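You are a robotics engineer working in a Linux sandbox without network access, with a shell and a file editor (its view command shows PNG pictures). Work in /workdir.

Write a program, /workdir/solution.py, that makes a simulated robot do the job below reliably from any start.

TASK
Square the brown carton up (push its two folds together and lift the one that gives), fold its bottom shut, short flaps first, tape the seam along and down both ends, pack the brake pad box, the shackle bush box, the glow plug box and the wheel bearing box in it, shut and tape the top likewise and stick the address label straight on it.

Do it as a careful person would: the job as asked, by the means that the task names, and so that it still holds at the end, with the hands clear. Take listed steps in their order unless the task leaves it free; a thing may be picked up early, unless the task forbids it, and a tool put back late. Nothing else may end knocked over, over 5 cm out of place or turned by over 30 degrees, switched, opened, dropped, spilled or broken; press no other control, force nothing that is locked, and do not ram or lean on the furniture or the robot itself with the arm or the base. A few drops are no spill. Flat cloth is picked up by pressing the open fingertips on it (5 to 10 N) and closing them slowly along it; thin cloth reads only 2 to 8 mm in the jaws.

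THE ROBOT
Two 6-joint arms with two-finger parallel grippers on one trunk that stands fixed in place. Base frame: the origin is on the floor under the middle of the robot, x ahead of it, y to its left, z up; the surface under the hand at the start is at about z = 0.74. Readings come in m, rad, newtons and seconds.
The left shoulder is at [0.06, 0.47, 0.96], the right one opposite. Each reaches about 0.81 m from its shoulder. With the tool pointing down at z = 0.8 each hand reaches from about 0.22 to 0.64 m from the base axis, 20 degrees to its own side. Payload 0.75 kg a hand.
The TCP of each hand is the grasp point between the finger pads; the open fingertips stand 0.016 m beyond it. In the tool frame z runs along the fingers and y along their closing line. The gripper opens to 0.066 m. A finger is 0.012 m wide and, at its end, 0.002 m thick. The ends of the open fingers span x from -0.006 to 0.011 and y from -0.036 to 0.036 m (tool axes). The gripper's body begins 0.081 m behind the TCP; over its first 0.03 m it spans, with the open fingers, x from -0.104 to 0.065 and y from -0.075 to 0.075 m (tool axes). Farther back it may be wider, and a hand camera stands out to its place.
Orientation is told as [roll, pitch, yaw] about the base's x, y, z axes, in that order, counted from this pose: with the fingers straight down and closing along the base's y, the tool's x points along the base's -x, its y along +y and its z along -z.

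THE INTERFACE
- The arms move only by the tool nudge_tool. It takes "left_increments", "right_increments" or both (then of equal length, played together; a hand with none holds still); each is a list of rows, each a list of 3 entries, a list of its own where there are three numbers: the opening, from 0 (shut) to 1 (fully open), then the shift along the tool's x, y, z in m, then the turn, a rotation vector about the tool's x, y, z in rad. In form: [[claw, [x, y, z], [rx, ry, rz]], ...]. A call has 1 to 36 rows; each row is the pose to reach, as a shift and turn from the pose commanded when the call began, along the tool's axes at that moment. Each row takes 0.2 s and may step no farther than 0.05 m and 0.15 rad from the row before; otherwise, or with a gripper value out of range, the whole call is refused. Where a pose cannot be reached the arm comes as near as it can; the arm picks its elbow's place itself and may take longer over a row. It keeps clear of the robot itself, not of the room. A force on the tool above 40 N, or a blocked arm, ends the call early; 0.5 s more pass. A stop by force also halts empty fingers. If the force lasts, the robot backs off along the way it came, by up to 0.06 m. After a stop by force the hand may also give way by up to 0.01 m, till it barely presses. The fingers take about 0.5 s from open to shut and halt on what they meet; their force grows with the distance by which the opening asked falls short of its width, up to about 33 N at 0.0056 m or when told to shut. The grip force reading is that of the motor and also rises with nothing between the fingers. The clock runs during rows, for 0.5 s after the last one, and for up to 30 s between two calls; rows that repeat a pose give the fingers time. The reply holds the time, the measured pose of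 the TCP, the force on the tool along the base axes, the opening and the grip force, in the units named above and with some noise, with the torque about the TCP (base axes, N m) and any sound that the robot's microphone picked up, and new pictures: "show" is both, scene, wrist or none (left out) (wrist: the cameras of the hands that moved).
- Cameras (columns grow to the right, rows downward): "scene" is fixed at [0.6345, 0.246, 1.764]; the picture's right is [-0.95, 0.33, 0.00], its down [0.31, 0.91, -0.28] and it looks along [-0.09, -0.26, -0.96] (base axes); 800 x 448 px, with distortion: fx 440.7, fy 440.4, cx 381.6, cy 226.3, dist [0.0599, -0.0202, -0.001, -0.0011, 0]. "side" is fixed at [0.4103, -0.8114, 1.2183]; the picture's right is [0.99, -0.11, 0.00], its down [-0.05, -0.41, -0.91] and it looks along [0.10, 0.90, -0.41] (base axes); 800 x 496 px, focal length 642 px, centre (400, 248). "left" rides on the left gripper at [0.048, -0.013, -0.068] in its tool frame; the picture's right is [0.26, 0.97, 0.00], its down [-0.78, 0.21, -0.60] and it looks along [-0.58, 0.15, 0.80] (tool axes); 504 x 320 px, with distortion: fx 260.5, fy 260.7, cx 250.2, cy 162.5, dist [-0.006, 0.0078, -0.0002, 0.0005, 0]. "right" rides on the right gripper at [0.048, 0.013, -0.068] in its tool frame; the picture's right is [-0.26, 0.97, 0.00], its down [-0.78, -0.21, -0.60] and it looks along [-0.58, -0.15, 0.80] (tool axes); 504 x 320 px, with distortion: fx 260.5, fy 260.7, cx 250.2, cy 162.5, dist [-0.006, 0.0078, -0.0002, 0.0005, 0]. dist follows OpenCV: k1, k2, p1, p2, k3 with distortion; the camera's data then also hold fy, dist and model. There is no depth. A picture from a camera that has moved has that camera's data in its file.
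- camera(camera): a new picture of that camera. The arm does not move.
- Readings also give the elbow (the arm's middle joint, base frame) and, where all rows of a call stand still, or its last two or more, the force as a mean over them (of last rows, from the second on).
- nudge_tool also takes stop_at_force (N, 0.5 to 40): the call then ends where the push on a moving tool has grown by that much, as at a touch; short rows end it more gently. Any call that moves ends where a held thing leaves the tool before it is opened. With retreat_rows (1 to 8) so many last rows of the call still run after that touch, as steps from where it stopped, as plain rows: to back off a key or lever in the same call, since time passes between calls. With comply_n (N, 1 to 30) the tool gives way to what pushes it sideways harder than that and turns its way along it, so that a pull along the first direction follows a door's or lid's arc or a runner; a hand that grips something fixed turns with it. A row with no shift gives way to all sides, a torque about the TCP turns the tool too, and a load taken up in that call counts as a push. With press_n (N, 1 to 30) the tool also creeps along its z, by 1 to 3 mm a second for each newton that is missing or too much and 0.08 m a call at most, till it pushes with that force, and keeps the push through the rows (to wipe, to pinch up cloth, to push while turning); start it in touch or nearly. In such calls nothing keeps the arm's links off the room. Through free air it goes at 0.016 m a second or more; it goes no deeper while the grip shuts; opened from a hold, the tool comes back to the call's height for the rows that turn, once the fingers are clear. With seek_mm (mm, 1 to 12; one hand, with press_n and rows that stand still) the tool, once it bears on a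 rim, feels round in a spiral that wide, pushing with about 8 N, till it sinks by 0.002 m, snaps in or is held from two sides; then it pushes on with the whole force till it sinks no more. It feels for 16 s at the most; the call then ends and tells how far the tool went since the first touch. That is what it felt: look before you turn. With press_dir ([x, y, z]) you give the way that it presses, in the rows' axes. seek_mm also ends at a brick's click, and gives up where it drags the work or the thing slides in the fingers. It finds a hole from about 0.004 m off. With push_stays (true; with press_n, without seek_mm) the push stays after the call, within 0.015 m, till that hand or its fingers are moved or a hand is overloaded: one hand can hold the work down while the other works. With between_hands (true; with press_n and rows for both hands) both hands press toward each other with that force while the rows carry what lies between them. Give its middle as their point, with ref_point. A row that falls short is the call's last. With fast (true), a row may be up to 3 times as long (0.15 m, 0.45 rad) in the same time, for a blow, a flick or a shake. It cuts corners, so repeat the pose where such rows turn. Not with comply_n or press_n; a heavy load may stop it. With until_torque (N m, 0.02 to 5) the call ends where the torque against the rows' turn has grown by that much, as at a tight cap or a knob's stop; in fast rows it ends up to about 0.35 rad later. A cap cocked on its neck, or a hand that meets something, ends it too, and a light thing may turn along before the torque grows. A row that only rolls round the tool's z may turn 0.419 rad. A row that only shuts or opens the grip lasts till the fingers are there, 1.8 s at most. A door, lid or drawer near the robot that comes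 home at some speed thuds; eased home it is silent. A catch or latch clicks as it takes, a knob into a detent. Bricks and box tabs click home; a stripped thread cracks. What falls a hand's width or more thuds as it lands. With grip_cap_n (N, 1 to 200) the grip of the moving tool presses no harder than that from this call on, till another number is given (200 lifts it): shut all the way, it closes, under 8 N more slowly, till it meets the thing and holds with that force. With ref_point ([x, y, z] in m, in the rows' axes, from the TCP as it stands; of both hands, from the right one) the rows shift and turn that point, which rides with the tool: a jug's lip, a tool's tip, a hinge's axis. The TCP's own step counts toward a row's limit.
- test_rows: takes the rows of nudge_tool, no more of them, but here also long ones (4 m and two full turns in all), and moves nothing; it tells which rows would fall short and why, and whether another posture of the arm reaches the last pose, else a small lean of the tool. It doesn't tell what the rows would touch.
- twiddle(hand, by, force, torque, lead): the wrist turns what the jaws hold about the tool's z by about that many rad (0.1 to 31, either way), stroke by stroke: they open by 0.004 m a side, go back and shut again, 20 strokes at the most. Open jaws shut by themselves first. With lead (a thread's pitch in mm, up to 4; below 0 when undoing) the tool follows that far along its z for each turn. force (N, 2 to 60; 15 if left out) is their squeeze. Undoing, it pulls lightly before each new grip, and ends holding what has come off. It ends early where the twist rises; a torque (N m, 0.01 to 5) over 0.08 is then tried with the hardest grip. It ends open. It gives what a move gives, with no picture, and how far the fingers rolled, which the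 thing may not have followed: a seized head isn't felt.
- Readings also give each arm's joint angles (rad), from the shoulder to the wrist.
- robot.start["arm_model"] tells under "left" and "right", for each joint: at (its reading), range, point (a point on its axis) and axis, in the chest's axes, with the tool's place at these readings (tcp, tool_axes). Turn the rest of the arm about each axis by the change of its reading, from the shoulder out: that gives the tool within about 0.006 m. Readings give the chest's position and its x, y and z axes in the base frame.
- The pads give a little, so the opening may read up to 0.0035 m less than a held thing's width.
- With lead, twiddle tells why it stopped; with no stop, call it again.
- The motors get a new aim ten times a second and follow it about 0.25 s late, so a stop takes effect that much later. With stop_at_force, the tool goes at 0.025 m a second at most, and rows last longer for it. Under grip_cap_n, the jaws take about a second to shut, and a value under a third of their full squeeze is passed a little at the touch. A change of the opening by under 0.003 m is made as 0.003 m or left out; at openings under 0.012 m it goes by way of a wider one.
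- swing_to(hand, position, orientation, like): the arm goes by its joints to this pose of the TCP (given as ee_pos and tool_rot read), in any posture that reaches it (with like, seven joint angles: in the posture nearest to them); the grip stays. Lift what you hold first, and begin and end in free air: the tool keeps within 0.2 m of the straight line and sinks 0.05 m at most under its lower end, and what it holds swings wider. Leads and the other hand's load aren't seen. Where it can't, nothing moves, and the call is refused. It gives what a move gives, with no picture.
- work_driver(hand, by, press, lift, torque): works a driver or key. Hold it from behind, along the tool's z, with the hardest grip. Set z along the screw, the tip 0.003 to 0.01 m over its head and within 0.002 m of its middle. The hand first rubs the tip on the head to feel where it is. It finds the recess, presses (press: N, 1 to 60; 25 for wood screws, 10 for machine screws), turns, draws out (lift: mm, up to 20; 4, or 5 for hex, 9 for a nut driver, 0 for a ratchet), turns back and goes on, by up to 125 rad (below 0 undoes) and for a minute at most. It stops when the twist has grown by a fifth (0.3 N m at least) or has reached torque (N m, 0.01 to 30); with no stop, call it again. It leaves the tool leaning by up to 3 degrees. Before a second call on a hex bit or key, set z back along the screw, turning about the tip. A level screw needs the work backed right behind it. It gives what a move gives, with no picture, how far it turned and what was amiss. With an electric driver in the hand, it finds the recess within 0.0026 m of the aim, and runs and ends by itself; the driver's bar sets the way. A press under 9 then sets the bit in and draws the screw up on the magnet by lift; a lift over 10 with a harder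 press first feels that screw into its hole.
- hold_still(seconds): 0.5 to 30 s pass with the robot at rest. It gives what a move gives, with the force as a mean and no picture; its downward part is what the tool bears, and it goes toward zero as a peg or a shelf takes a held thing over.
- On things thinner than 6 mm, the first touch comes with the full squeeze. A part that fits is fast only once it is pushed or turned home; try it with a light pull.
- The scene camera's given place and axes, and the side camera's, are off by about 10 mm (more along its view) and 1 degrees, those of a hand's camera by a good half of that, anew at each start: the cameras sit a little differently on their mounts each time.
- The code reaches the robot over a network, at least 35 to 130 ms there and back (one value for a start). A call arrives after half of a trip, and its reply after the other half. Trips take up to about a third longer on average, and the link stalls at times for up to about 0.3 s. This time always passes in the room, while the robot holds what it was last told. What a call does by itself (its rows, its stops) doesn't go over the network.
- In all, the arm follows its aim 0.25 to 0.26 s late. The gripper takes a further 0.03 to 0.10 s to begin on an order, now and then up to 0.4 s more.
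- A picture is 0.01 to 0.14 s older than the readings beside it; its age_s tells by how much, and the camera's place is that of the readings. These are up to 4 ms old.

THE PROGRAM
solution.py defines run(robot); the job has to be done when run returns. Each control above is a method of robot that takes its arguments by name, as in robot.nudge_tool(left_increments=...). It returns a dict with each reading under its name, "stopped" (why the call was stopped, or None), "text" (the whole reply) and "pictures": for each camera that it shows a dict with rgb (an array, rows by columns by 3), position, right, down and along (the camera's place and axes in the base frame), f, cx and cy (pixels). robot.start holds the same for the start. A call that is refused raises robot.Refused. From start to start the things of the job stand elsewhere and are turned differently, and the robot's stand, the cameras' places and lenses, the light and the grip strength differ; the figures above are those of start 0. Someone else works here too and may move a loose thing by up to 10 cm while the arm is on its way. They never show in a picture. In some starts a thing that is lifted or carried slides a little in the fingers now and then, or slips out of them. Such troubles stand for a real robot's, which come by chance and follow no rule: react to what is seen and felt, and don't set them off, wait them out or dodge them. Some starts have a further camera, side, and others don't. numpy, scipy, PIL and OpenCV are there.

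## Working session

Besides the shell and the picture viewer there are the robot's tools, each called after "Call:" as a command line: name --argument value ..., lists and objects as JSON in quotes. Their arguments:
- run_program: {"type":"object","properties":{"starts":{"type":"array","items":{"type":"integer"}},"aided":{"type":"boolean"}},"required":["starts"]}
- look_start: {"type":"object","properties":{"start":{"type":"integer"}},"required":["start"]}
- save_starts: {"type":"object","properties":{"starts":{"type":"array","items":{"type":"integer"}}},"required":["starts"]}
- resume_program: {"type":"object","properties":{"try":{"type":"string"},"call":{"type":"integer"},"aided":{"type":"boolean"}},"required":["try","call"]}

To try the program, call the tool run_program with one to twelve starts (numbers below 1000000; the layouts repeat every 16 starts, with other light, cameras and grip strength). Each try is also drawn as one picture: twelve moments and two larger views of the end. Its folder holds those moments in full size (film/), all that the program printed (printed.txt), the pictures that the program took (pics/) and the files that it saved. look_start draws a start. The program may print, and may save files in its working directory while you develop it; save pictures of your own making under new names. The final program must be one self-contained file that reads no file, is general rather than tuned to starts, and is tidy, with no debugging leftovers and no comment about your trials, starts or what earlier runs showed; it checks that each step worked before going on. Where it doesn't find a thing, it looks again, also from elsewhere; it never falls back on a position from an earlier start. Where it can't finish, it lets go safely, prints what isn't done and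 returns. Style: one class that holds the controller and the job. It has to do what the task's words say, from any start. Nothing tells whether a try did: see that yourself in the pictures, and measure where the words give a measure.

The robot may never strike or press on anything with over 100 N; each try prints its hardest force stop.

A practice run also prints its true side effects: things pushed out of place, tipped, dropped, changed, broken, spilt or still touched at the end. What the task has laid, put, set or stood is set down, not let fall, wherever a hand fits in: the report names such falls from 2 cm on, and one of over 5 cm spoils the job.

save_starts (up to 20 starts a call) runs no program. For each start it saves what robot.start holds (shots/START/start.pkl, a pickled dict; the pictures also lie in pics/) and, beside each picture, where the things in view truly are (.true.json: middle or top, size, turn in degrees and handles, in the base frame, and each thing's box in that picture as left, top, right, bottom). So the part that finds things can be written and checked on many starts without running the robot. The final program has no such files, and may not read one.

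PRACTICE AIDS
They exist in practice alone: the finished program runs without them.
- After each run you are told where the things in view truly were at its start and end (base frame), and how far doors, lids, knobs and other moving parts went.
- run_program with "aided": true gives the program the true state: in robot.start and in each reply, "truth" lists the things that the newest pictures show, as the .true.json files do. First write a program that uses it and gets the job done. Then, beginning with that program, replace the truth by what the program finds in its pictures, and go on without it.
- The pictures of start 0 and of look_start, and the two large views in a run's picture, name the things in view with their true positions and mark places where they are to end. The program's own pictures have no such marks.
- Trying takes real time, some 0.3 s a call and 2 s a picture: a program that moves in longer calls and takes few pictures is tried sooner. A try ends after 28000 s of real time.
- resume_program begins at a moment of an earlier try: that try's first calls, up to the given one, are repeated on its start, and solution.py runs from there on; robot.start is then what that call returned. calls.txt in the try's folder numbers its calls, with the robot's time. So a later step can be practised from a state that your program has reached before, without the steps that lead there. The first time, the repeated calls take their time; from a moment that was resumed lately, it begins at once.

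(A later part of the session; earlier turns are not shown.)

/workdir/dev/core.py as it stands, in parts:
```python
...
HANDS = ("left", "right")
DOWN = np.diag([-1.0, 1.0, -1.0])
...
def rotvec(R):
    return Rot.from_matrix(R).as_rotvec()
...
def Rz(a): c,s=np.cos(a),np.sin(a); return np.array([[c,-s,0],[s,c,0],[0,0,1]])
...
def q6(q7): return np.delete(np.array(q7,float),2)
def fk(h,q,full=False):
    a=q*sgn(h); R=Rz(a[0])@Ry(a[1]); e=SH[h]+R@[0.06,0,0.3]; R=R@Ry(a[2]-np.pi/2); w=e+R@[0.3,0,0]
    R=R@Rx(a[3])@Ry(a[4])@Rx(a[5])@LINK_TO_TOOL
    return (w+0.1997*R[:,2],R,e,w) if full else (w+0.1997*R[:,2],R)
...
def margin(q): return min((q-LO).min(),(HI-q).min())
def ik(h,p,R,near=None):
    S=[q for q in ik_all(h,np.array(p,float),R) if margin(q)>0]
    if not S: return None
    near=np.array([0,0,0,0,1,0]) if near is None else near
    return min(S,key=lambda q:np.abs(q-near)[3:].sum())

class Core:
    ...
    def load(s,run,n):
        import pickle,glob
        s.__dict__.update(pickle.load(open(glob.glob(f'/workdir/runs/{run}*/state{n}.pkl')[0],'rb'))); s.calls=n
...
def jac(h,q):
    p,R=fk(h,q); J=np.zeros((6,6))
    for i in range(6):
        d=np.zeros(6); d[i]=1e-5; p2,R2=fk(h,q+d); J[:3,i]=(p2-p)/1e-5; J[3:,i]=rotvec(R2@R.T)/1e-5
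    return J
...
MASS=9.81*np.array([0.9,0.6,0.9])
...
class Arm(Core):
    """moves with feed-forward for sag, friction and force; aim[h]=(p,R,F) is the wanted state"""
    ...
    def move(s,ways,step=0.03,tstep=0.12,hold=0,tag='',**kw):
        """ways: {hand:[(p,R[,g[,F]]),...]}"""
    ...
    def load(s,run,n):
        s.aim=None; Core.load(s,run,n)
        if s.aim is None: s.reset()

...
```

```bash
cd /workdir; cat > dev/fitarm.py <<'E'
from sfm import *
from scipy.optimize import least_squares
np.set_printoptions(linewidth=200,suppress=True,precision=2)
def grav2(h,q,off=(-0.015,0,0.07)):
    def U(q):
        p,R,e,w=fk(h,q,True); return MASS@[e[2],w[2],(w+R@off)[2]]
    U0=U(q); return np.array([(U(q+1e-5*np.eye(6)[i])-U0)/1e-5 for i in range(6)])
for d in sorted(glob.glob('/workdir/runs/032*')):
    D=pickle.load(open(d+'/cal.pkl','rb')); S=pickle.load(open(d+'/sfm.pkl','rb')); h='left'
    Q=np.array([q6(x[2]['left_joint angles']) for x in D]); G=np.array([grav2(h,q) for q in Q])
    p,R=fk(h,Q[0]); mp=R.T@(S['C'][0][0]-p); mR=R.T@S['C'][0][1]; print(d,mp*1000)
    print('fk vs read',np.std([fk(h,q)[0]-x[2]['left_ee_pos'] for q,x in zip(Q,D)],0)*1000)
    def res(x,feat):
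        out=[]; A=Rot.from_rotvec(x[:3]).as_matrix(); c=S['P'].mean(0)
        for i,q in enumerate(Q):
            dq=np.r_[0,x[13:18]].copy()
            for k,(j,f) in enumerate(feat): dq[j]+=x[18+k]*f[i]
            p,R=fk(h,q+dq); pc=p+R@(mp+x[7:10]); Rc=R@Rot.from_rotvec(x[10:13]).as_matrix()@mR
            out.append(np.r_[(c+x[3:6]+(1+x[6])*A@(S['P'][i]-c)-pc)*1000,np.degrees(R.T@rotvec(A@S['R'][i]@Rc.T))*3])
        return np.array(out)
    for name,feat in (('off',[]),('comp',[(j,G[:,j]) for j in range(1,6)]),('play',[(j,np.sign(G[:,j])) for j in range(3,6)]),('both',[(j,G[:,j]) for j in range(1,6)]+[(j,np.sign(G[:,j])) for j in range(3,6)])):
        r=least_squares(lambda x:np.r_[res(x,feat).ravel(),x[:7]*10,x[7:10]*200,x[10:13]*50,x[13:18]*10],np.zeros(18+len(feat)),loss='soft_l1',f_scale=1.0); x=r.x; E=res(x,feat)
        print(name,'rms',np.sqrt((E**2).mean(0))/[1,1,1,3,3,3],'gauge',np.degrees(x[:3]),x[3:7]*1000,'mount',x[7:10]*1000,np.degrees(x[10:13]),'\n    off',np.degrees(x[13:18]),'feat',np.degrees(x[18:]))
        if name=='off':
            for i in np.argsort(G[:,5]): print(Q[i],G[i],E[i]/[1,1,1,3,3,3])
E
cd dev; python3 fitarm.py
```

```text
/workdir/runs/032_start21 [ 47.43 -13.07 -67.97]
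fk vs read [0.28 0.29 0.31]
off rms [0.45 0.58 0.33 0.14 0.07 0.06] gauge [ 1.12 -0.26  0.74] [-0.15  3.37  8.02 31.58] mount [  4.8   -7.99 -11.  ] [-0.15  0.03  0.09] 
    off [ 0.08  0.32 -2.03 -0.74  1.01] feat []
[ 0.19 -0.35  2.2   0.86  1.01  0.41] [ 0.   -3.48 -4.56  0.3  -0.14 -0.09] [ 0.2  -0.09 -0.19 -0.04  0.03  0.02]
[-0.15 -0.42  2.34  0.67  1.52 -0.53] [ 0.   -2.55 -4.14  0.41  0.1  -0.09] [ 0.39  0.7  -0.38  0.12  0.02  0.01]
[-0.07  0.27  1.37  0.6   1.91 -0.5 ] [ 0.   -7.54 -4.27  0.4   0.12 -0.09] [-0.28 -0.22 -0.14 -0.05 -0.02 -0.01]
[-0.    0.28  1.97  0.81  1.16 -0.3 ] [ 0.   -6.83 -3.53  0.31  0.13 -0.09] [-0.03 -0.1   0.21  0.09  0.    0.02]
[ 0.65 -0.29  2.56  0.59  0.29  0.73] [ 0.   -3.11 -3.78 -0.02 -0.34 -0.08] [-0.61 -0.99  0.3  -0.01 -0.07  0.15]
[ 0.23  0.07  1.66  0.59  1.53 -0.47] [ 0.   -6.33 -4.42  0.39 -0.02 -0.07] [-0.46 -0.41 -0.89 -0.04  0.05  0.01]
[0.11 0.54 1.21 0.84 1.59 0.64] [ 0.   -9.18 -4.36  0.41  0.05 -0.06] [ 0.15  0.43 -0.28 -0.03 -0.06 -0.11]
[-0.04 -0.08  1.92  1.06  1.26  0.85] [ 0.   -5.24 -4.43  0.43  0.02 -0.06] [ 0.32 -0.33 -0.18 -0.06  0.01 -0.06]
[ 0.36 -0.07  2.04  0.52  0.8   1.18] [ 0.   -5.26 -4.34  0.09 -0.22 -0.06] [0.39 0.48 0.06 0.06 0.03 0.01]
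[ 0.29 -0.28  1.9   0.57  1.64  0.49] [ 0.   -3.87 -4.45  0.28 -0.03 -0.06] [ 0.08 -0.14 -0.5  -0.09  0.02  0.07]
[ 1.04  0.52  1.59 -0.77  1.03  2.53] [ 0.   -8.51 -3.8  -0.4   0.16 -0.06] [-1.55  1.21  0.06  0.51  0.22 -0.02]
[ 0.73  0.24  1.99 -0.3   0.28  2.81] [ 0.   -6.82 -3.8  -0.1  -0.25 -0.05] [ 0.3   0.47 -0.24 -0.07 -0.01 -0.04]
[0.04 0.36 1.89 0.98 1.31 0.43] [ 0.   -7.22 -3.43  0.34  0.23 -0.05] [-0.07 -0.07  0.17 -0.06  0.07 -0.03]
[ 0.41 -0.29  2.02  0.41  1.17 -0.14] [ 0.   -3.98 -4.64  0.22 -0.24 -0.05] [ 0.04 -0.35  0.31 -0.03 -0.08 -0.09]
[ 0.38 -0.41  2.62  1.61  0.28  0.9 ] [ 0.   -2.45 -3.98  0.08  0.07 -0.05] [ 0.25 -0.04  0.21  0.   -0.01  0.03]
[ 0.55  0.49  1.15  0.09  1.86 -0.73] [ 0.   -8.84 -4.28  0.14  0.12 -0.04] [ 0.29  0.54  0.43  0.04 -0.03 -0.07]
[0.48 0.37 1.39 0.41 1.46 0.57] [ 0.   -8.27 -4.41  0.17 -0.05 -0.04] [-0.06 -0.38 -0.06 -0.06  0.04 -0.04]
[ 0.67  0.36  1.51  0.2   1.64 -0.09] [ 0.   -7.92 -4.13  0.13  0.1  -0.03] [ 0.75  0.19 -0.03  0.17 -0.07  0.05]
[0.61 0.44 1.39 0.43 0.83 2.03] [ 0.   -8.78 -4.5   0.09 -0.2  -0.02] [ 0.69 -1.29 -0.02 -0.06 -0.21 -0.01]
[ 0.5   0.43  1.14 -0.2   1.6  -1.34] [ 0.   -8.64 -4.43  0.01 -0.01  0.  ] [ 0.41 -0.21  0.31  0.   -0.04  0.14]
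[ 0.87  0.06  2.04 -0.34  0.88  0.84] [ 0.   -5.86 -4.04 -0.2  -0.17  0.01] [-0.25 -1.38  0.54 -0.33 -0.02 -0.04]
[ 0.56  0.46  1.01 -0.38  1.57 -1.43] [ 0.   -8.86 -4.47 -0.11 -0.08  0.02] [ 0.3  -0.28 -0.11  0.09  0.02  0.05]
[0.18 0.29 1.43 0.76 1.49 1.72] [ 0.   -7.67 -4.32  0.33  0.07  0.02] [-0.13  0.15  0.67  0.13 -0.02 -0.06]
[0.21 0.85 0.83 0.68 1.56 1.73] [  0.   -10.55  -4.31   0.29   0.08   0.03] [-0.37  0.75  0.06  0.08  0.04  0.08]
[0.39 0.7  0.49 0.44 1.68 2.9 ] [ 0.   -9.75 -4.12  0.21 -0.06  0.04] [-0.39 -0.28  0.18 -0.1   0.02  0.02]
[ 0.72 -0.72  2.22 -0.3   1.28 -0.68] [ 0.   -1.1  -4.72 -0.09 -0.3   0.06] [-0.35  0.59 -0.35 -0.12 -0.02 -0.03]
[ 0.52  0.05  2.13 -0.3   0.48 -1.24] [ 0.   -5.69 -3.92  0.04 -0.3   0.06] [-0.34  0.42 -0.31  0.06  0.03  0.03]
[ 0.62 -0.41  2.42 -0.82  0.71 -0.84] [ 0.   -2.8  -4.34 -0.16 -0.18  0.08] [-0.21  0.19  0.06 -0.04  0.05 -0.06]
comp rms [0.46 0.58 0.32 0.14 0.07 0.06] gauge [ 1.18 -0.17  0.74] [-0.    3.29  7.08 31.59] mount [  4.75  -7.98 -10.78] [-0.15  0.03  0.09] 
    off [ 0.17  0.34 -2.02 -0.77  1.01] feat [-0.   -0.   -0.17 -0.18 -0.02]
play rms [0.45 0.59 0.33 0.13 0.07 0.06] gauge [ 1.14 -0.24  0.73] [-0.1   3.36  7.82 31.58] mount [  4.79  -7.98 -10.95] [-0.15  0.03  0.09] 
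    off [ 0.1   0.32 -2.03 -0.74  1.01] feat [-0.01 -0.02 -0.01]
both rms [0.45 0.59 0.32 0.14 0.07 0.06] gauge [ 1.17 -0.17  0.74] [-0.    3.29  7.11 31.65] mount [  4.76  -7.98 -10.8 ] [-0.15  0.03  0.09] 
    off [ 0.17  0.34 -2.02 -0.76  1.02] feat [-0.   -0.   -0.2  -0.16  1.    0.01 -0.   -0.06]
/workdir/runs/032_start3 [ 47.76 -13.39 -67.91]
fk vs read [0.3  0.26 0.41]
off rms [0.42 0.45 0.4  0.08 0.09 0.05] gauge [ 2.12 -0.18 -1.14] [-4.76  5.28  3.97 33.26] mount [ 6.73 -1.55 -4.01] [-0.27  0.03  0.05] 
    off [-0.11  0.07 -2.67  1.64 -0.81] feat []
[-0.49 -0.69  2.65  1.07  1.32 -0.26] [ 0.   -0.83 -4.25  0.47  0.09 -0.11] [-0.08  0.18  0.61 -0.11 -0.05 -0.05]
[ 0.19 -0.35  2.2   0.87  1.01  0.4 ] [ 0.   -3.47 -4.57  0.3  -0.14 -0.09] [-0.19 -0.17 -0.44 -0.02  0.08 -0.  ]
[-0.16 -0.42  2.34  0.68  1.52 -0.54] [ 0.   -2.56 -4.13  0.41  0.1  -0.09] [ 0.3  -0.22  0.2   0.   -0.11  0.05]
[-0.07  0.28  1.37  0.59  1.91 -0.49] [ 0.   -7.56 -4.27  0.4   0.12 -0.09] [-0.28  0.15  0.15  0.04  0.   -0.  ]
[-0.    0.28  1.97  0.8   1.16 -0.3 ] [ 0.   -6.82 -3.54  0.31  0.12 -0.08] [ 0.21 -0.18 -0.01 -0.04 -0.06 -0.05]
[ 0.65 -0.29  2.56  0.59  0.31  0.73] [ 0.   -3.09 -3.79 -0.02 -0.34 -0.08] [-0.05 -0.22  0.08 -0.08  0.02 -0.03]
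[ 0.23  0.07  1.67  0.58  1.53 -0.48] [ 0.   -6.33 -4.41  0.38 -0.02 -0.07] [ 0.37  0.25 -0.53  0.01 -0.09  0.1 ]
[-0.04 -0.08  1.91  1.06  1.26  0.85] [ 0.   -5.26 -4.43  0.43  0.02 -0.06] [-0.16 -0.   -0.26 -0.01  0.03  0.01]
[ 0.36 -0.07  2.04  0.52  0.79  1.17] [ 0.   -5.24 -4.34  0.09 -0.22 -0.06] [ 0.25 -0.03  0.04 -0.04  0.05 -0.09]
[ 0.73  0.24  1.99 -0.29  0.28  2.8 ] [ 0.   -6.81 -3.78 -0.1  -0.25 -0.05] [-0.16  0.08  0.35  0.07  0.17  0.  ]
[0.04 0.36 1.9  0.98 1.31 0.43] [ 0.   -7.21 -3.42  0.34  0.24 -0.05] [-0.26 -0.05 -0.19  0.04  0.03  0.09]
[ 0.41 -0.29  2.02  0.41  1.17 -0.13] [ 0.   -3.97 -4.64  0.22 -0.25 -0.05] [ 0.06  0.12 -0.05  0.12 -0.12  0.  ]
[ 0.39 -0.42  2.63  1.62  0.27  0.88] [ 0.   -2.4  -3.98  0.07  0.08 -0.05] [-0.08 -0.12 -0.26 -0.08 -0.06 -0.06]
[ 0.55  0.49  1.15  0.09  1.86 -0.74] [ 0.   -8.85 -4.28  0.14  0.12 -0.04] [ 0.27  0.15  0.13 -0.   -0.02  0.02]
[0.47 0.37 1.4  0.41 1.45 0.57] [ 0.   -8.26 -4.4   0.17 -0.05 -0.04] [-0.13  0.16  0.2   0.09  0.    0.1 ]
[ 0.67  0.36  1.5   0.21  1.64 -0.09] [ 0.   -7.93 -4.15  0.13  0.09 -0.03] [ 0.06  0.32 -0.16  0.08  0.12 -0.07]
[0.61 0.44 1.39 0.43 0.83 2.02] [ 0.   -8.77 -4.5   0.09 -0.2  -0.02] [ 1.28 -0.15  0.02 -0.12 -0.03 -0.08]
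[ 0.34  0.59  1.15  0.06  1.4  -1.15] [ 0.   -9.52 -4.41  0.15 -0.05 -0.  ] [-0.26  0.29  0.57  0.03 -0.   -0.04]
[ 0.49  0.43  1.14 -0.18  1.6  -1.34] [ 0.   -8.65 -4.43  0.01 -0.02  0.  ] [ 0.11 -0.06  0.39  0.01 -0.01  0.02]
[ 0.87  0.05  2.04 -0.33  0.88  0.84] [ 0.   -5.84 -4.05 -0.2  -0.17  0.01] [ 0.07 -0.43 -0.12 -0.17  0.05 -0.01]
[ 1.    0.31  1.67 -0.18  1.38 -0.03] [ 0.   -7.55 -4.04 -0.09  0.01  0.02] [ 0.07  0.1  -0.56 -0.03  0.04  0.05]
[0.18 0.28 1.43 0.75 1.49 1.73] [ 0.   -7.66 -4.33  0.32  0.06  0.02] [ 0.66  1.07 -0.77 -0.08  0.09 -0.06]
[0.21 0.86 0.81 0.68 1.57 1.73] [  0.   -10.59  -4.31   0.29   0.08   0.03] [-0.27 -1.81 -0.38 -0.04 -0.31 -0.05]
[0.39 0.68 0.52 0.44 1.66 2.89] [ 0.   -9.7  -4.14  0.21 -0.06  0.04] [-1.35 -0.53  0.69  0.19  0.13  0.06]
[ 0.39  0.15  1.97 -0.6   0.62 -1.31] [ 0.   -6.47 -4.04 -0.07 -0.19  0.05] [-0.18  0.23  0.6  -0.05  0.04  0.01]
[ 0.73 -0.72  2.22 -0.31  1.29 -0.68] [ 0.   -1.1  -4.72 -0.09 -0.3   0.06] [-0.01  0.12  0.37  0.11 -0.    0.06]
[ 0.62 -0.41  2.43 -0.83  0.71 -0.82] [ 0.   -2.8  -4.34 -0.16 -0.18  0.08] [-0.21  0.08 -0.72  0.07 -0.04  0.01]
comp rms [0.42 0.46 0.38 0.08 0.09 0.05] gauge [ 2.1  -0.21 -1.15] [-4.65  5.22  4.04 32.9 ] mount [ 6.69 -1.53 -3.94] [-0.27  0.02  0.05] 
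    off [-0.05 -0.08 -2.67  1.64 -0.82] feat [ 0.01 -0.03  0.01  0.06  0.12]
play rms [0.42 0.45 0.4  0.08 0.09 0.05] gauge [ 2.12 -0.17 -1.14] [-4.76  5.28  3.97 33.26] mount [ 6.73 -1.55 -4.02] [-0.27  0.02  0.05] 
    off [-0.11  0.07 -2.67  1.64 -0.81] feat [-0.01  0.01 -0.01]
both rms [0.42 0.46 0.38 0.07 0.09 0.05] gauge [ 2.1  -0.21 -1.15] [-4.65  5.22  4.03 32.95] mount [ 6.7  -1.54 -3.95] [-0.27  0.02  0.05] 
    off [-0.05 -0.09 -2.67  1.64 -0.81] feat [ 0.01 -0.03 -0.03 -0.01  0.23  0.01  0.01 -0.01]
```

```bash
cd /workdir; cat > dev/design.py <<'E'
from core import *
np.set_printoptions(linewidth=200,suppress=True,precision=2)
rng=np.random.default_rng(1)
def mount(h):
    s=-1 if h=='left' else 1
    U,_,V=np.linalg.svd(np.column_stack([[-0.26*s,0.97,0],[-0.78,-0.21*s,-0.6],[-0.58,-0.15*s,0.8]])); return np.array([0.048,0.013*s,-0.068]),U@V
def cam(h,q,x):
    p,R=fk(h,q+x[:6]); mp,mR=mount(h); return p+R@(mp+x[6:9]),R@Rot.from_rotvec(x[9:12]).as_matrix()@mR
u=lambda n,a,b:rng.uniform(a,b,(n,3))
P=np.r_[u(60,(0.3,0.05,0.76),(0.6,0.3,0.81)),u(60,(0.65,-0.25,0.76),(0.78,0.1,0.92)),u(20,(0.35,-0.65,0.75),(0.65,-0.4,0.8)),u(40,(0.3,-0.5,0.74),(0.7,0.35,0.74))]
def obs(h,q):
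    p,R=cam(h,q,np.zeros(12)); v=(P-p)@R; uv=v[:,:2]/v[:,2:]*260; d=np.linalg.norm(v,axis=1)
    ok=(v[:,2]>0.1)&(abs(uv[:,0])<245)&(abs(uv[:,1])<155)&(uv[:,1]<-20+0*uv[:,0]+(abs(uv[:,0])<70)*150)&(d<0.65)&((p-P)[:,2]>0.45*d)
    J=np.zeros((len(P),2,12)); JX=np.zeros((len(P),2,3))
    for k in range(12):
        p2,R2=cam(h,q,1e-5*np.eye(12)[k]); v2=(P-p2)@R2; J[:,:,k]=(v2[:,:2]/v2[:,2:]*260-uv)/1e-5
    for k in range(3): v2=(P+1e-5*np.eye(3)[k]-p)@R; JX[:,:,k]=(v2[:,:2]/v2[:,2:]*260-uv)/1e-5
    J=np.concatenate([J,0*J],2) if h=='left' else np.concatenate([0*J,J],2); w=ok[:,None,None]/1.5
    J*=w; JX*=w
    return np.einsum('nak,nal->kl',J,J),np.einsum('nak,nal->nkl',J,JX),np.einsum('nak,nal->nkl',JX,JX),ok.sum()
C={h:[] for h in HANDS}
for h in HANDS:
    s=1 if h=='left' else -1
    while len(C[h])<250:
        p=rng.uniform((0.22,0.09,0.95),(0.53,0.45,1.12))*[1,s,1]
        R=Rot.from_rotvec([rng.uniform(-1,0.5)*s,rng.uniform(-0.9,0.6),0]).as_matrix()@Rz(rng.uniform(-2.2,2.2))@DOWN; q=ik(h,p,R)
        if q is None or q[4]<0.45 or margin(q)<0.2 or abs(q[5])>2 or abs(q[3])>1.2 or q[2]<0.7: continue
        pts=p+np.array([[-0.125,0,-0.11],[0.07,0,-0.08],[0,0.08,-0.08],[0,-0.08,-0.08]])@R.T
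        if pts[:,2].min()<0.95 or (pts[:,1]*s).min()<0.06 or pts[:,0].max()>0.58: continue
        q=np.round(q,1); o=obs(h,q)
        if o[3]>25: C[h].append((q,o))
T=np.zeros((24,24))
for i,h in enumerate(HANDS):
    n=0
    while n<60:
        q=ik(h,rng.uniform((0.28,-0.25,0.76),(0.55,0.1,1.0)),Rot.from_rotvec(rng.normal(size=3)*[0.5,0.4,1]).as_matrix()@DOWN)
        if q is None: continue
        J=jac(h,q); J=J*np.array([1,1,1,.15,.15,.15])[:,None]; T[12*i:12*i+6,12*i:12*i+6]+=J.T@J/120; n+=1
    T[12*i+6:12*i+9,12*i+6:12*i+9]+=0.3*np.eye(3)
prior=np.diag(1/np.tile([.01,.01,.01,.04,.04,.04,.006,.006,.006,.006,.006,.006],2)**2)
def cost(S):
    A=sum(C[h][i][1][0] for h,i in S); B=sum(C[h][i][1][1] for h,i in S); D=sum(C[h][i][1][2] for h,i in S)+np.eye(3)
    return np.sqrt(np.trace(T@np.linalg.inv(prior+A-np.einsum('nka,nlb,nab->kl',B,B,np.linalg.inv(D),optimize=True))))*1000
for n in (6,9):
    S=[(h,i) for h in HANDS for i in range(n)]
    for it in range(2):
        for k in range(len(S)):
            h=S[k][0]; S[k]=min([(h,i) for i in range(250) if (h,i) not in S]+[S[k]],key=lambda c:cost(S[:k]+[c]+S[k+1:]))
    print(n,cost(S))
    for h in HANDS:
        Q=sorted([C[h][i][0] for g,i in S if g==h],key=lambda q:q[5]); print(h,[q.tolist() for q in Q]); print('   ',[np.round(fk(h,q)[0],2).tolist() for q in Q])
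E
cd dev; time python3 design.py
```

```text
6 1.4365573855895113
left [[1.0, 0.0, 2.0, -0.6, 0.8, -0.8], [0.4, 0.4, 1.2, -0.0, 1.6, -0.8], [1.4, -0.4, 2.1, -0.7, 1.5, -0.7], [-0.6, -0.3, 2.3, 0.8, 1.8, 0.5], [0.5, -0.2, 2.0, 0.6, 0.7, 0.6], [0.3, 0.3, 1.4, 1.0, 1.5, 1.0]]
    [[0.35, 0.17, 0.97], [0.48, 0.29, 1.0], [0.23, 0.26, 1.07], [0.26, 0.44, 1.04], [0.39, 0.21, 1.06], [0.43, 0.18, 1.08]]
right [[0.6, 0.4, 1.1, -0.2, 1.5, -1.6], [0.6, 0.5, 1.0, 0.3, 1.7, 0.1], [0.8, 0.1, 1.7, -0.3, 0.7, 0.2], [-0.4, -0.4, 2.3, 1.0, 1.5, 0.4], [1.0, -0.1, 1.8, 0.0, 1.2, 1.0], [0.6, 0.1, 1.7, 0.8, 0.6, 1.7]]
    [[0.49, -0.22, 1.04], [0.43, -0.15, 1.03], [0.44, -0.14, 1.03], [0.31, -0.39, 1.06], [0.26, -0.15, 1.03], [0.45, -0.11, 1.07]]
9 1.210253213363407
left [[0.3, 0.6, 1.0, 0.4, 1.9, -1.9], [-0.1, -0.2, 1.7, 0.5, 1.1, -1.9], [1.0, 0.0, 2.0, -0.6, 0.8, -0.8], [1.4, -0.4, 2.1, -0.7, 1.5, -0.7], [0.4, 0.2, 1.9, 1.1, 1.0, 0.4], [-0.6, -0.3, 2.3, 0.8, 1.8, 0.5], [0.7, 0.4, 0.9, -0.0, 1.5, 1.0], [0.5, 0.5, 1.2, 0.3, 1.7, 1.2], [0.4, 0.0, 1.7, 0.9, 0.9, 1.4]]
    [[0.47, 0.27, 0.99], [0.47, 0.43, 1.14], [0.35, 0.17, 0.97], [0.23, 0.26, 1.07], [0.4, 0.16, 0.97], [0.26, 0.44, 1.04], [0.46, 0.13, 1.11], [0.42, 0.21, 0.97], [0.44, 0.17, 1.11]]
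right [[0.6, 0.4, 1.1, -0.2, 1.5, -1.6], [0.4, -0.7, 2.3, 0.0, 0.5, -1.1], [0.5, 0.7, 0.7, 0.6, 1.9, -0.2], [-0.4, -0.4, 2.3, 1.0, 1.5, 0.4], [0.9, 0.5, 1.2, -0.8, 1.3, 0.7], [1.3, -0.2, 1.9, -0.4, 1.1, 1.0], [1.0, -0.1, 1.8, 0.0, 1.2, 1.0], [0.5, 0.4, 1.3, 0.6, 0.9, 1.9], [0.8, -0.1, 2.0, 0.9, 0.5, 1.9]]
    [[0.49, -0.22, 1.04], [0.36, -0.34, 1.12], [0.45, -0.14, 1.04], [0.31, -0.39, 1.06], [0.5, -0.14, 1.02], [0.22, -0.14, 1.05], [0.26, -0.15, 1.03], [0.52, -0.12, 1.03], [0.33, -0.09, 1.05]]
real	0m8.935s
user	0m8.821s
sys	0m0.134s
```

```bash
cd /workdir; cat > solution.py <<'E'
import sys; sys.path.insert(0,'/workdir/dev')
from steps import *
import pickle
Q={'left':[[0.3,0.6,1.0,0.4,1.9,-1.9],[-0.1,-0.2,1.7,0.5,1.1,-1.9],[0.4,0.4,1.2,0.0,1.6,-0.8],[1.0,0.0,2.0,-0.6,0.8,-0.8],[1.4,-0.4,2.1,-0.7,1.5,-0.7],[-0.6,-0.3,2.3,0.8,1.8,0.5],[0.4,0.2,1.9,1.1,1.0,0.4],[0.7,0.4,0.9,0.0,1.5,1.0],[0.5,0.5,1.2,0.3,1.7,1.2],[0.4,0.0,1.7,0.9,0.9,1.4],[0.1,-0.7,2.1,0.0,1.5,0.1]],
'right':[[0.8,-0.1,2.0,0.9,0.5,1.9],[0.5,0.4,1.3,0.6,0.9,1.9],[1.0,-0.1,1.8,0.0,1.2,1.0],[1.3,-0.2,1.9,-0.4,1.1,1.0],[0.9,0.5,1.2,-0.8,1.3,0.7],[0.5,0.7,0.7,0.6,1.9,-0.2],[-0.4,-0.4,2.3,1.0,1.5,0.4],[0.6,0.4,1.1,-0.2,1.5,-1.6],[0.4,-0.7,2.3,0.0,0.5,-1.1],[0.2,-0.1,1.7,0.0,1.6,0.2],[0.1,-0.7,2.1,0.0,1.5,0.1]]}
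def run(robot):
    b=Arm(robot); out=[]
    for k in range(11):
        n=int(max(np.abs(np.array(Q[h][k])-b.q[h]).max() for h in HANDS)/0.1)+1
        r=b.move({h:[fk(h,b.q[h]+(Q[h][k]-b.q[h])*(i+1)/n) for i in range(n)] for h in HANDS},step=0.045,tstep=0.14,hold=2,show='both' if k==10 else 'wrist')
        out.append({k:v for k,v in r.items() if k!='text'})
    pickle.dump((robot.start,out),open('cal.pkl','wb'))
E
python3 dev/dry.py; python3 - <<'E'
import sys; sys.path.insert(0,'/workdir/dev'); sys.path.insert(0,'/workdir')
from solution import *
K=np.array([[0,0,0.016],[-0.125,0,-0.11],[0.07,0,-0.08],[0,0.08,-0.08],[0,-0.08,-0.08]])
for k in range(10):
    m=9; lo=9; fx=0
    for t in np.linspace(0,1,12):
        P={}
        for h in HANDS: p,R=fk(h,np.array(Q[h][k])*(1-t)+t*np.array(Q[h][k+1])); P[h]=p+K@R.T; lo=min(lo,P[h][:,2].min()); fx=max(fx,P[h][:,0].max())
        m=min(m,np.linalg.norm(P['left'][:,None]-P['right'],axis=2).min())
    print(k,round(m,2),round(lo,2),round(fx,2),np.round(fk('left',np.array(Q['left'][k+1]))[0],2),np.round(fk('right',np.array(Q['right'][k+1]))[0],2))
E
```

```text
dry ok 55
0 0.32 0.98 0.58 [0.47 0.43 1.14] [ 0.52 -0.12  1.03]
1 0.35 0.99 0.58 [0.48 0.29 1.  ] [ 0.26 -0.15  1.03]
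2 0.2 0.96 0.56 [0.35 0.17 0.97] [ 0.22 -0.14  1.05]
3 0.16 0.96 0.52 [0.23 0.26 1.07] [ 0.5  -0.14  1.02]
4 0.32 0.97 0.58 [0.26 0.44 1.04] [ 0.45 -0.14  1.04]
5 0.55 0.96 0.6 [0.4  0.16 0.97] [ 0.31 -0.39  1.06]
6 0.21 0.96 0.56 [0.46 0.13 1.11] [ 0.49 -0.22  1.04]
7 0.21 0.96 0.56 [0.42 0.21 0.97] [ 0.36 -0.34  1.12]
8 0.47 0.96 0.55 [0.44 0.17 1.11] [ 0.37 -0.41  1.06]
9 0.49 1.04 0.5 [0.26 0.45 1.09] [ 0.26 -0.45  1.09]
```

```bash
cd /workdir; ls; ls dev; wc -l dev/*.py; cat solution.py
```

```text
dev
pics
runs
shots
solution.py
start0
v
__pycache__
base0.py
core.py
crop.py
design.py
dry.py
fitarm.py
fric.py
lay.py
mont.py
plot.py
sfm.py
show.sh
steps.py
top.py
   35 dev/base0.py
  247 dev/core.py
    8 dev/crop.py
   51 dev/design.py
   36 dev/dry.py
   25 dev/fitarm.py
   28 dev/fric.py
   26 dev/lay.py
   11 dev/mont.py
   10 dev/plot.py
   54 dev/sfm.py
  255 dev/steps.py
   19 dev/top.py
  805 total
import sys; sys.path.insert(0,'/workdir/dev')
from steps import *
import pickle
Q={'left':[[0.3,0.6,1.0,0.4,1.9,-1.9],[-0.1,-0.2,1.7,0.5,1.1,-1.9],[0.4,0.4,1.2,0.0,1.6,-0.8],[1.0,0.0,2.0,-0.6,0.8,-0.8],[1.4,-0.4,2.1,-0.7,1.5,-0.7],[-0.6,-0.3,2.3,0.8,1.8,0.5],[0.4,0.2,1.9,1.1,1.0,0.4],[0.7,0.4,0.9,0.0,1.5,1.0],[0.5,0.5,1.2,0.3,1.7,1.2],[0.4,0.0,1.7,0.9,0.9,1.4],[0.1,-0.7,2.1,0.0,1.5,0.1]],
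'right':[[0.8,-0.1,2.0,0.9,0.5,1.9],[0.5,0.4,1.3,0.6,0.9,1.9],[1.0,-0.1,1.8,0.0,1.2,1.0],[1.3,-0.2,1.9,-0.4,1.1,1.0],[0.9,0.5,1.2,-0.8,1.3,0.7],[0.5,0.7,0.7,0.6,1.9,-0.2],[-0.4,-0.4,2.3,1.0,1.5,0.4],[0.6,0.4,1.1,-0.2,1.5,-1.6],[0.4,-0.7,2.3,0.0,0.5,-1.1],[0.2,-0.1,1.7,0.0,1.6,0.2],[0.1,-0.7,2.1,0.0,1.5,0.1]]}
def run(robot):
    b=Arm(robot); out=[]
    for k in range(11):
        n=int(max(np.abs(np.array(Q[h][k])-b.q[h]).max() for h in HANDS)/0.1)+1
        r=b.move({h:[fk(h,b.q[h]+(Q[h][k]-b.q[h])*(i+1)/n) for i in range(n)] for h in HANDS},step=0.045,tstep=0.14,hold=2,show='both' if k==10 else 'wrist')
        out.append({k:v for k,v in r.items() if k!='text'})
    pickle.dump((robot.start,out),open('cal.pkl','wb'))
```

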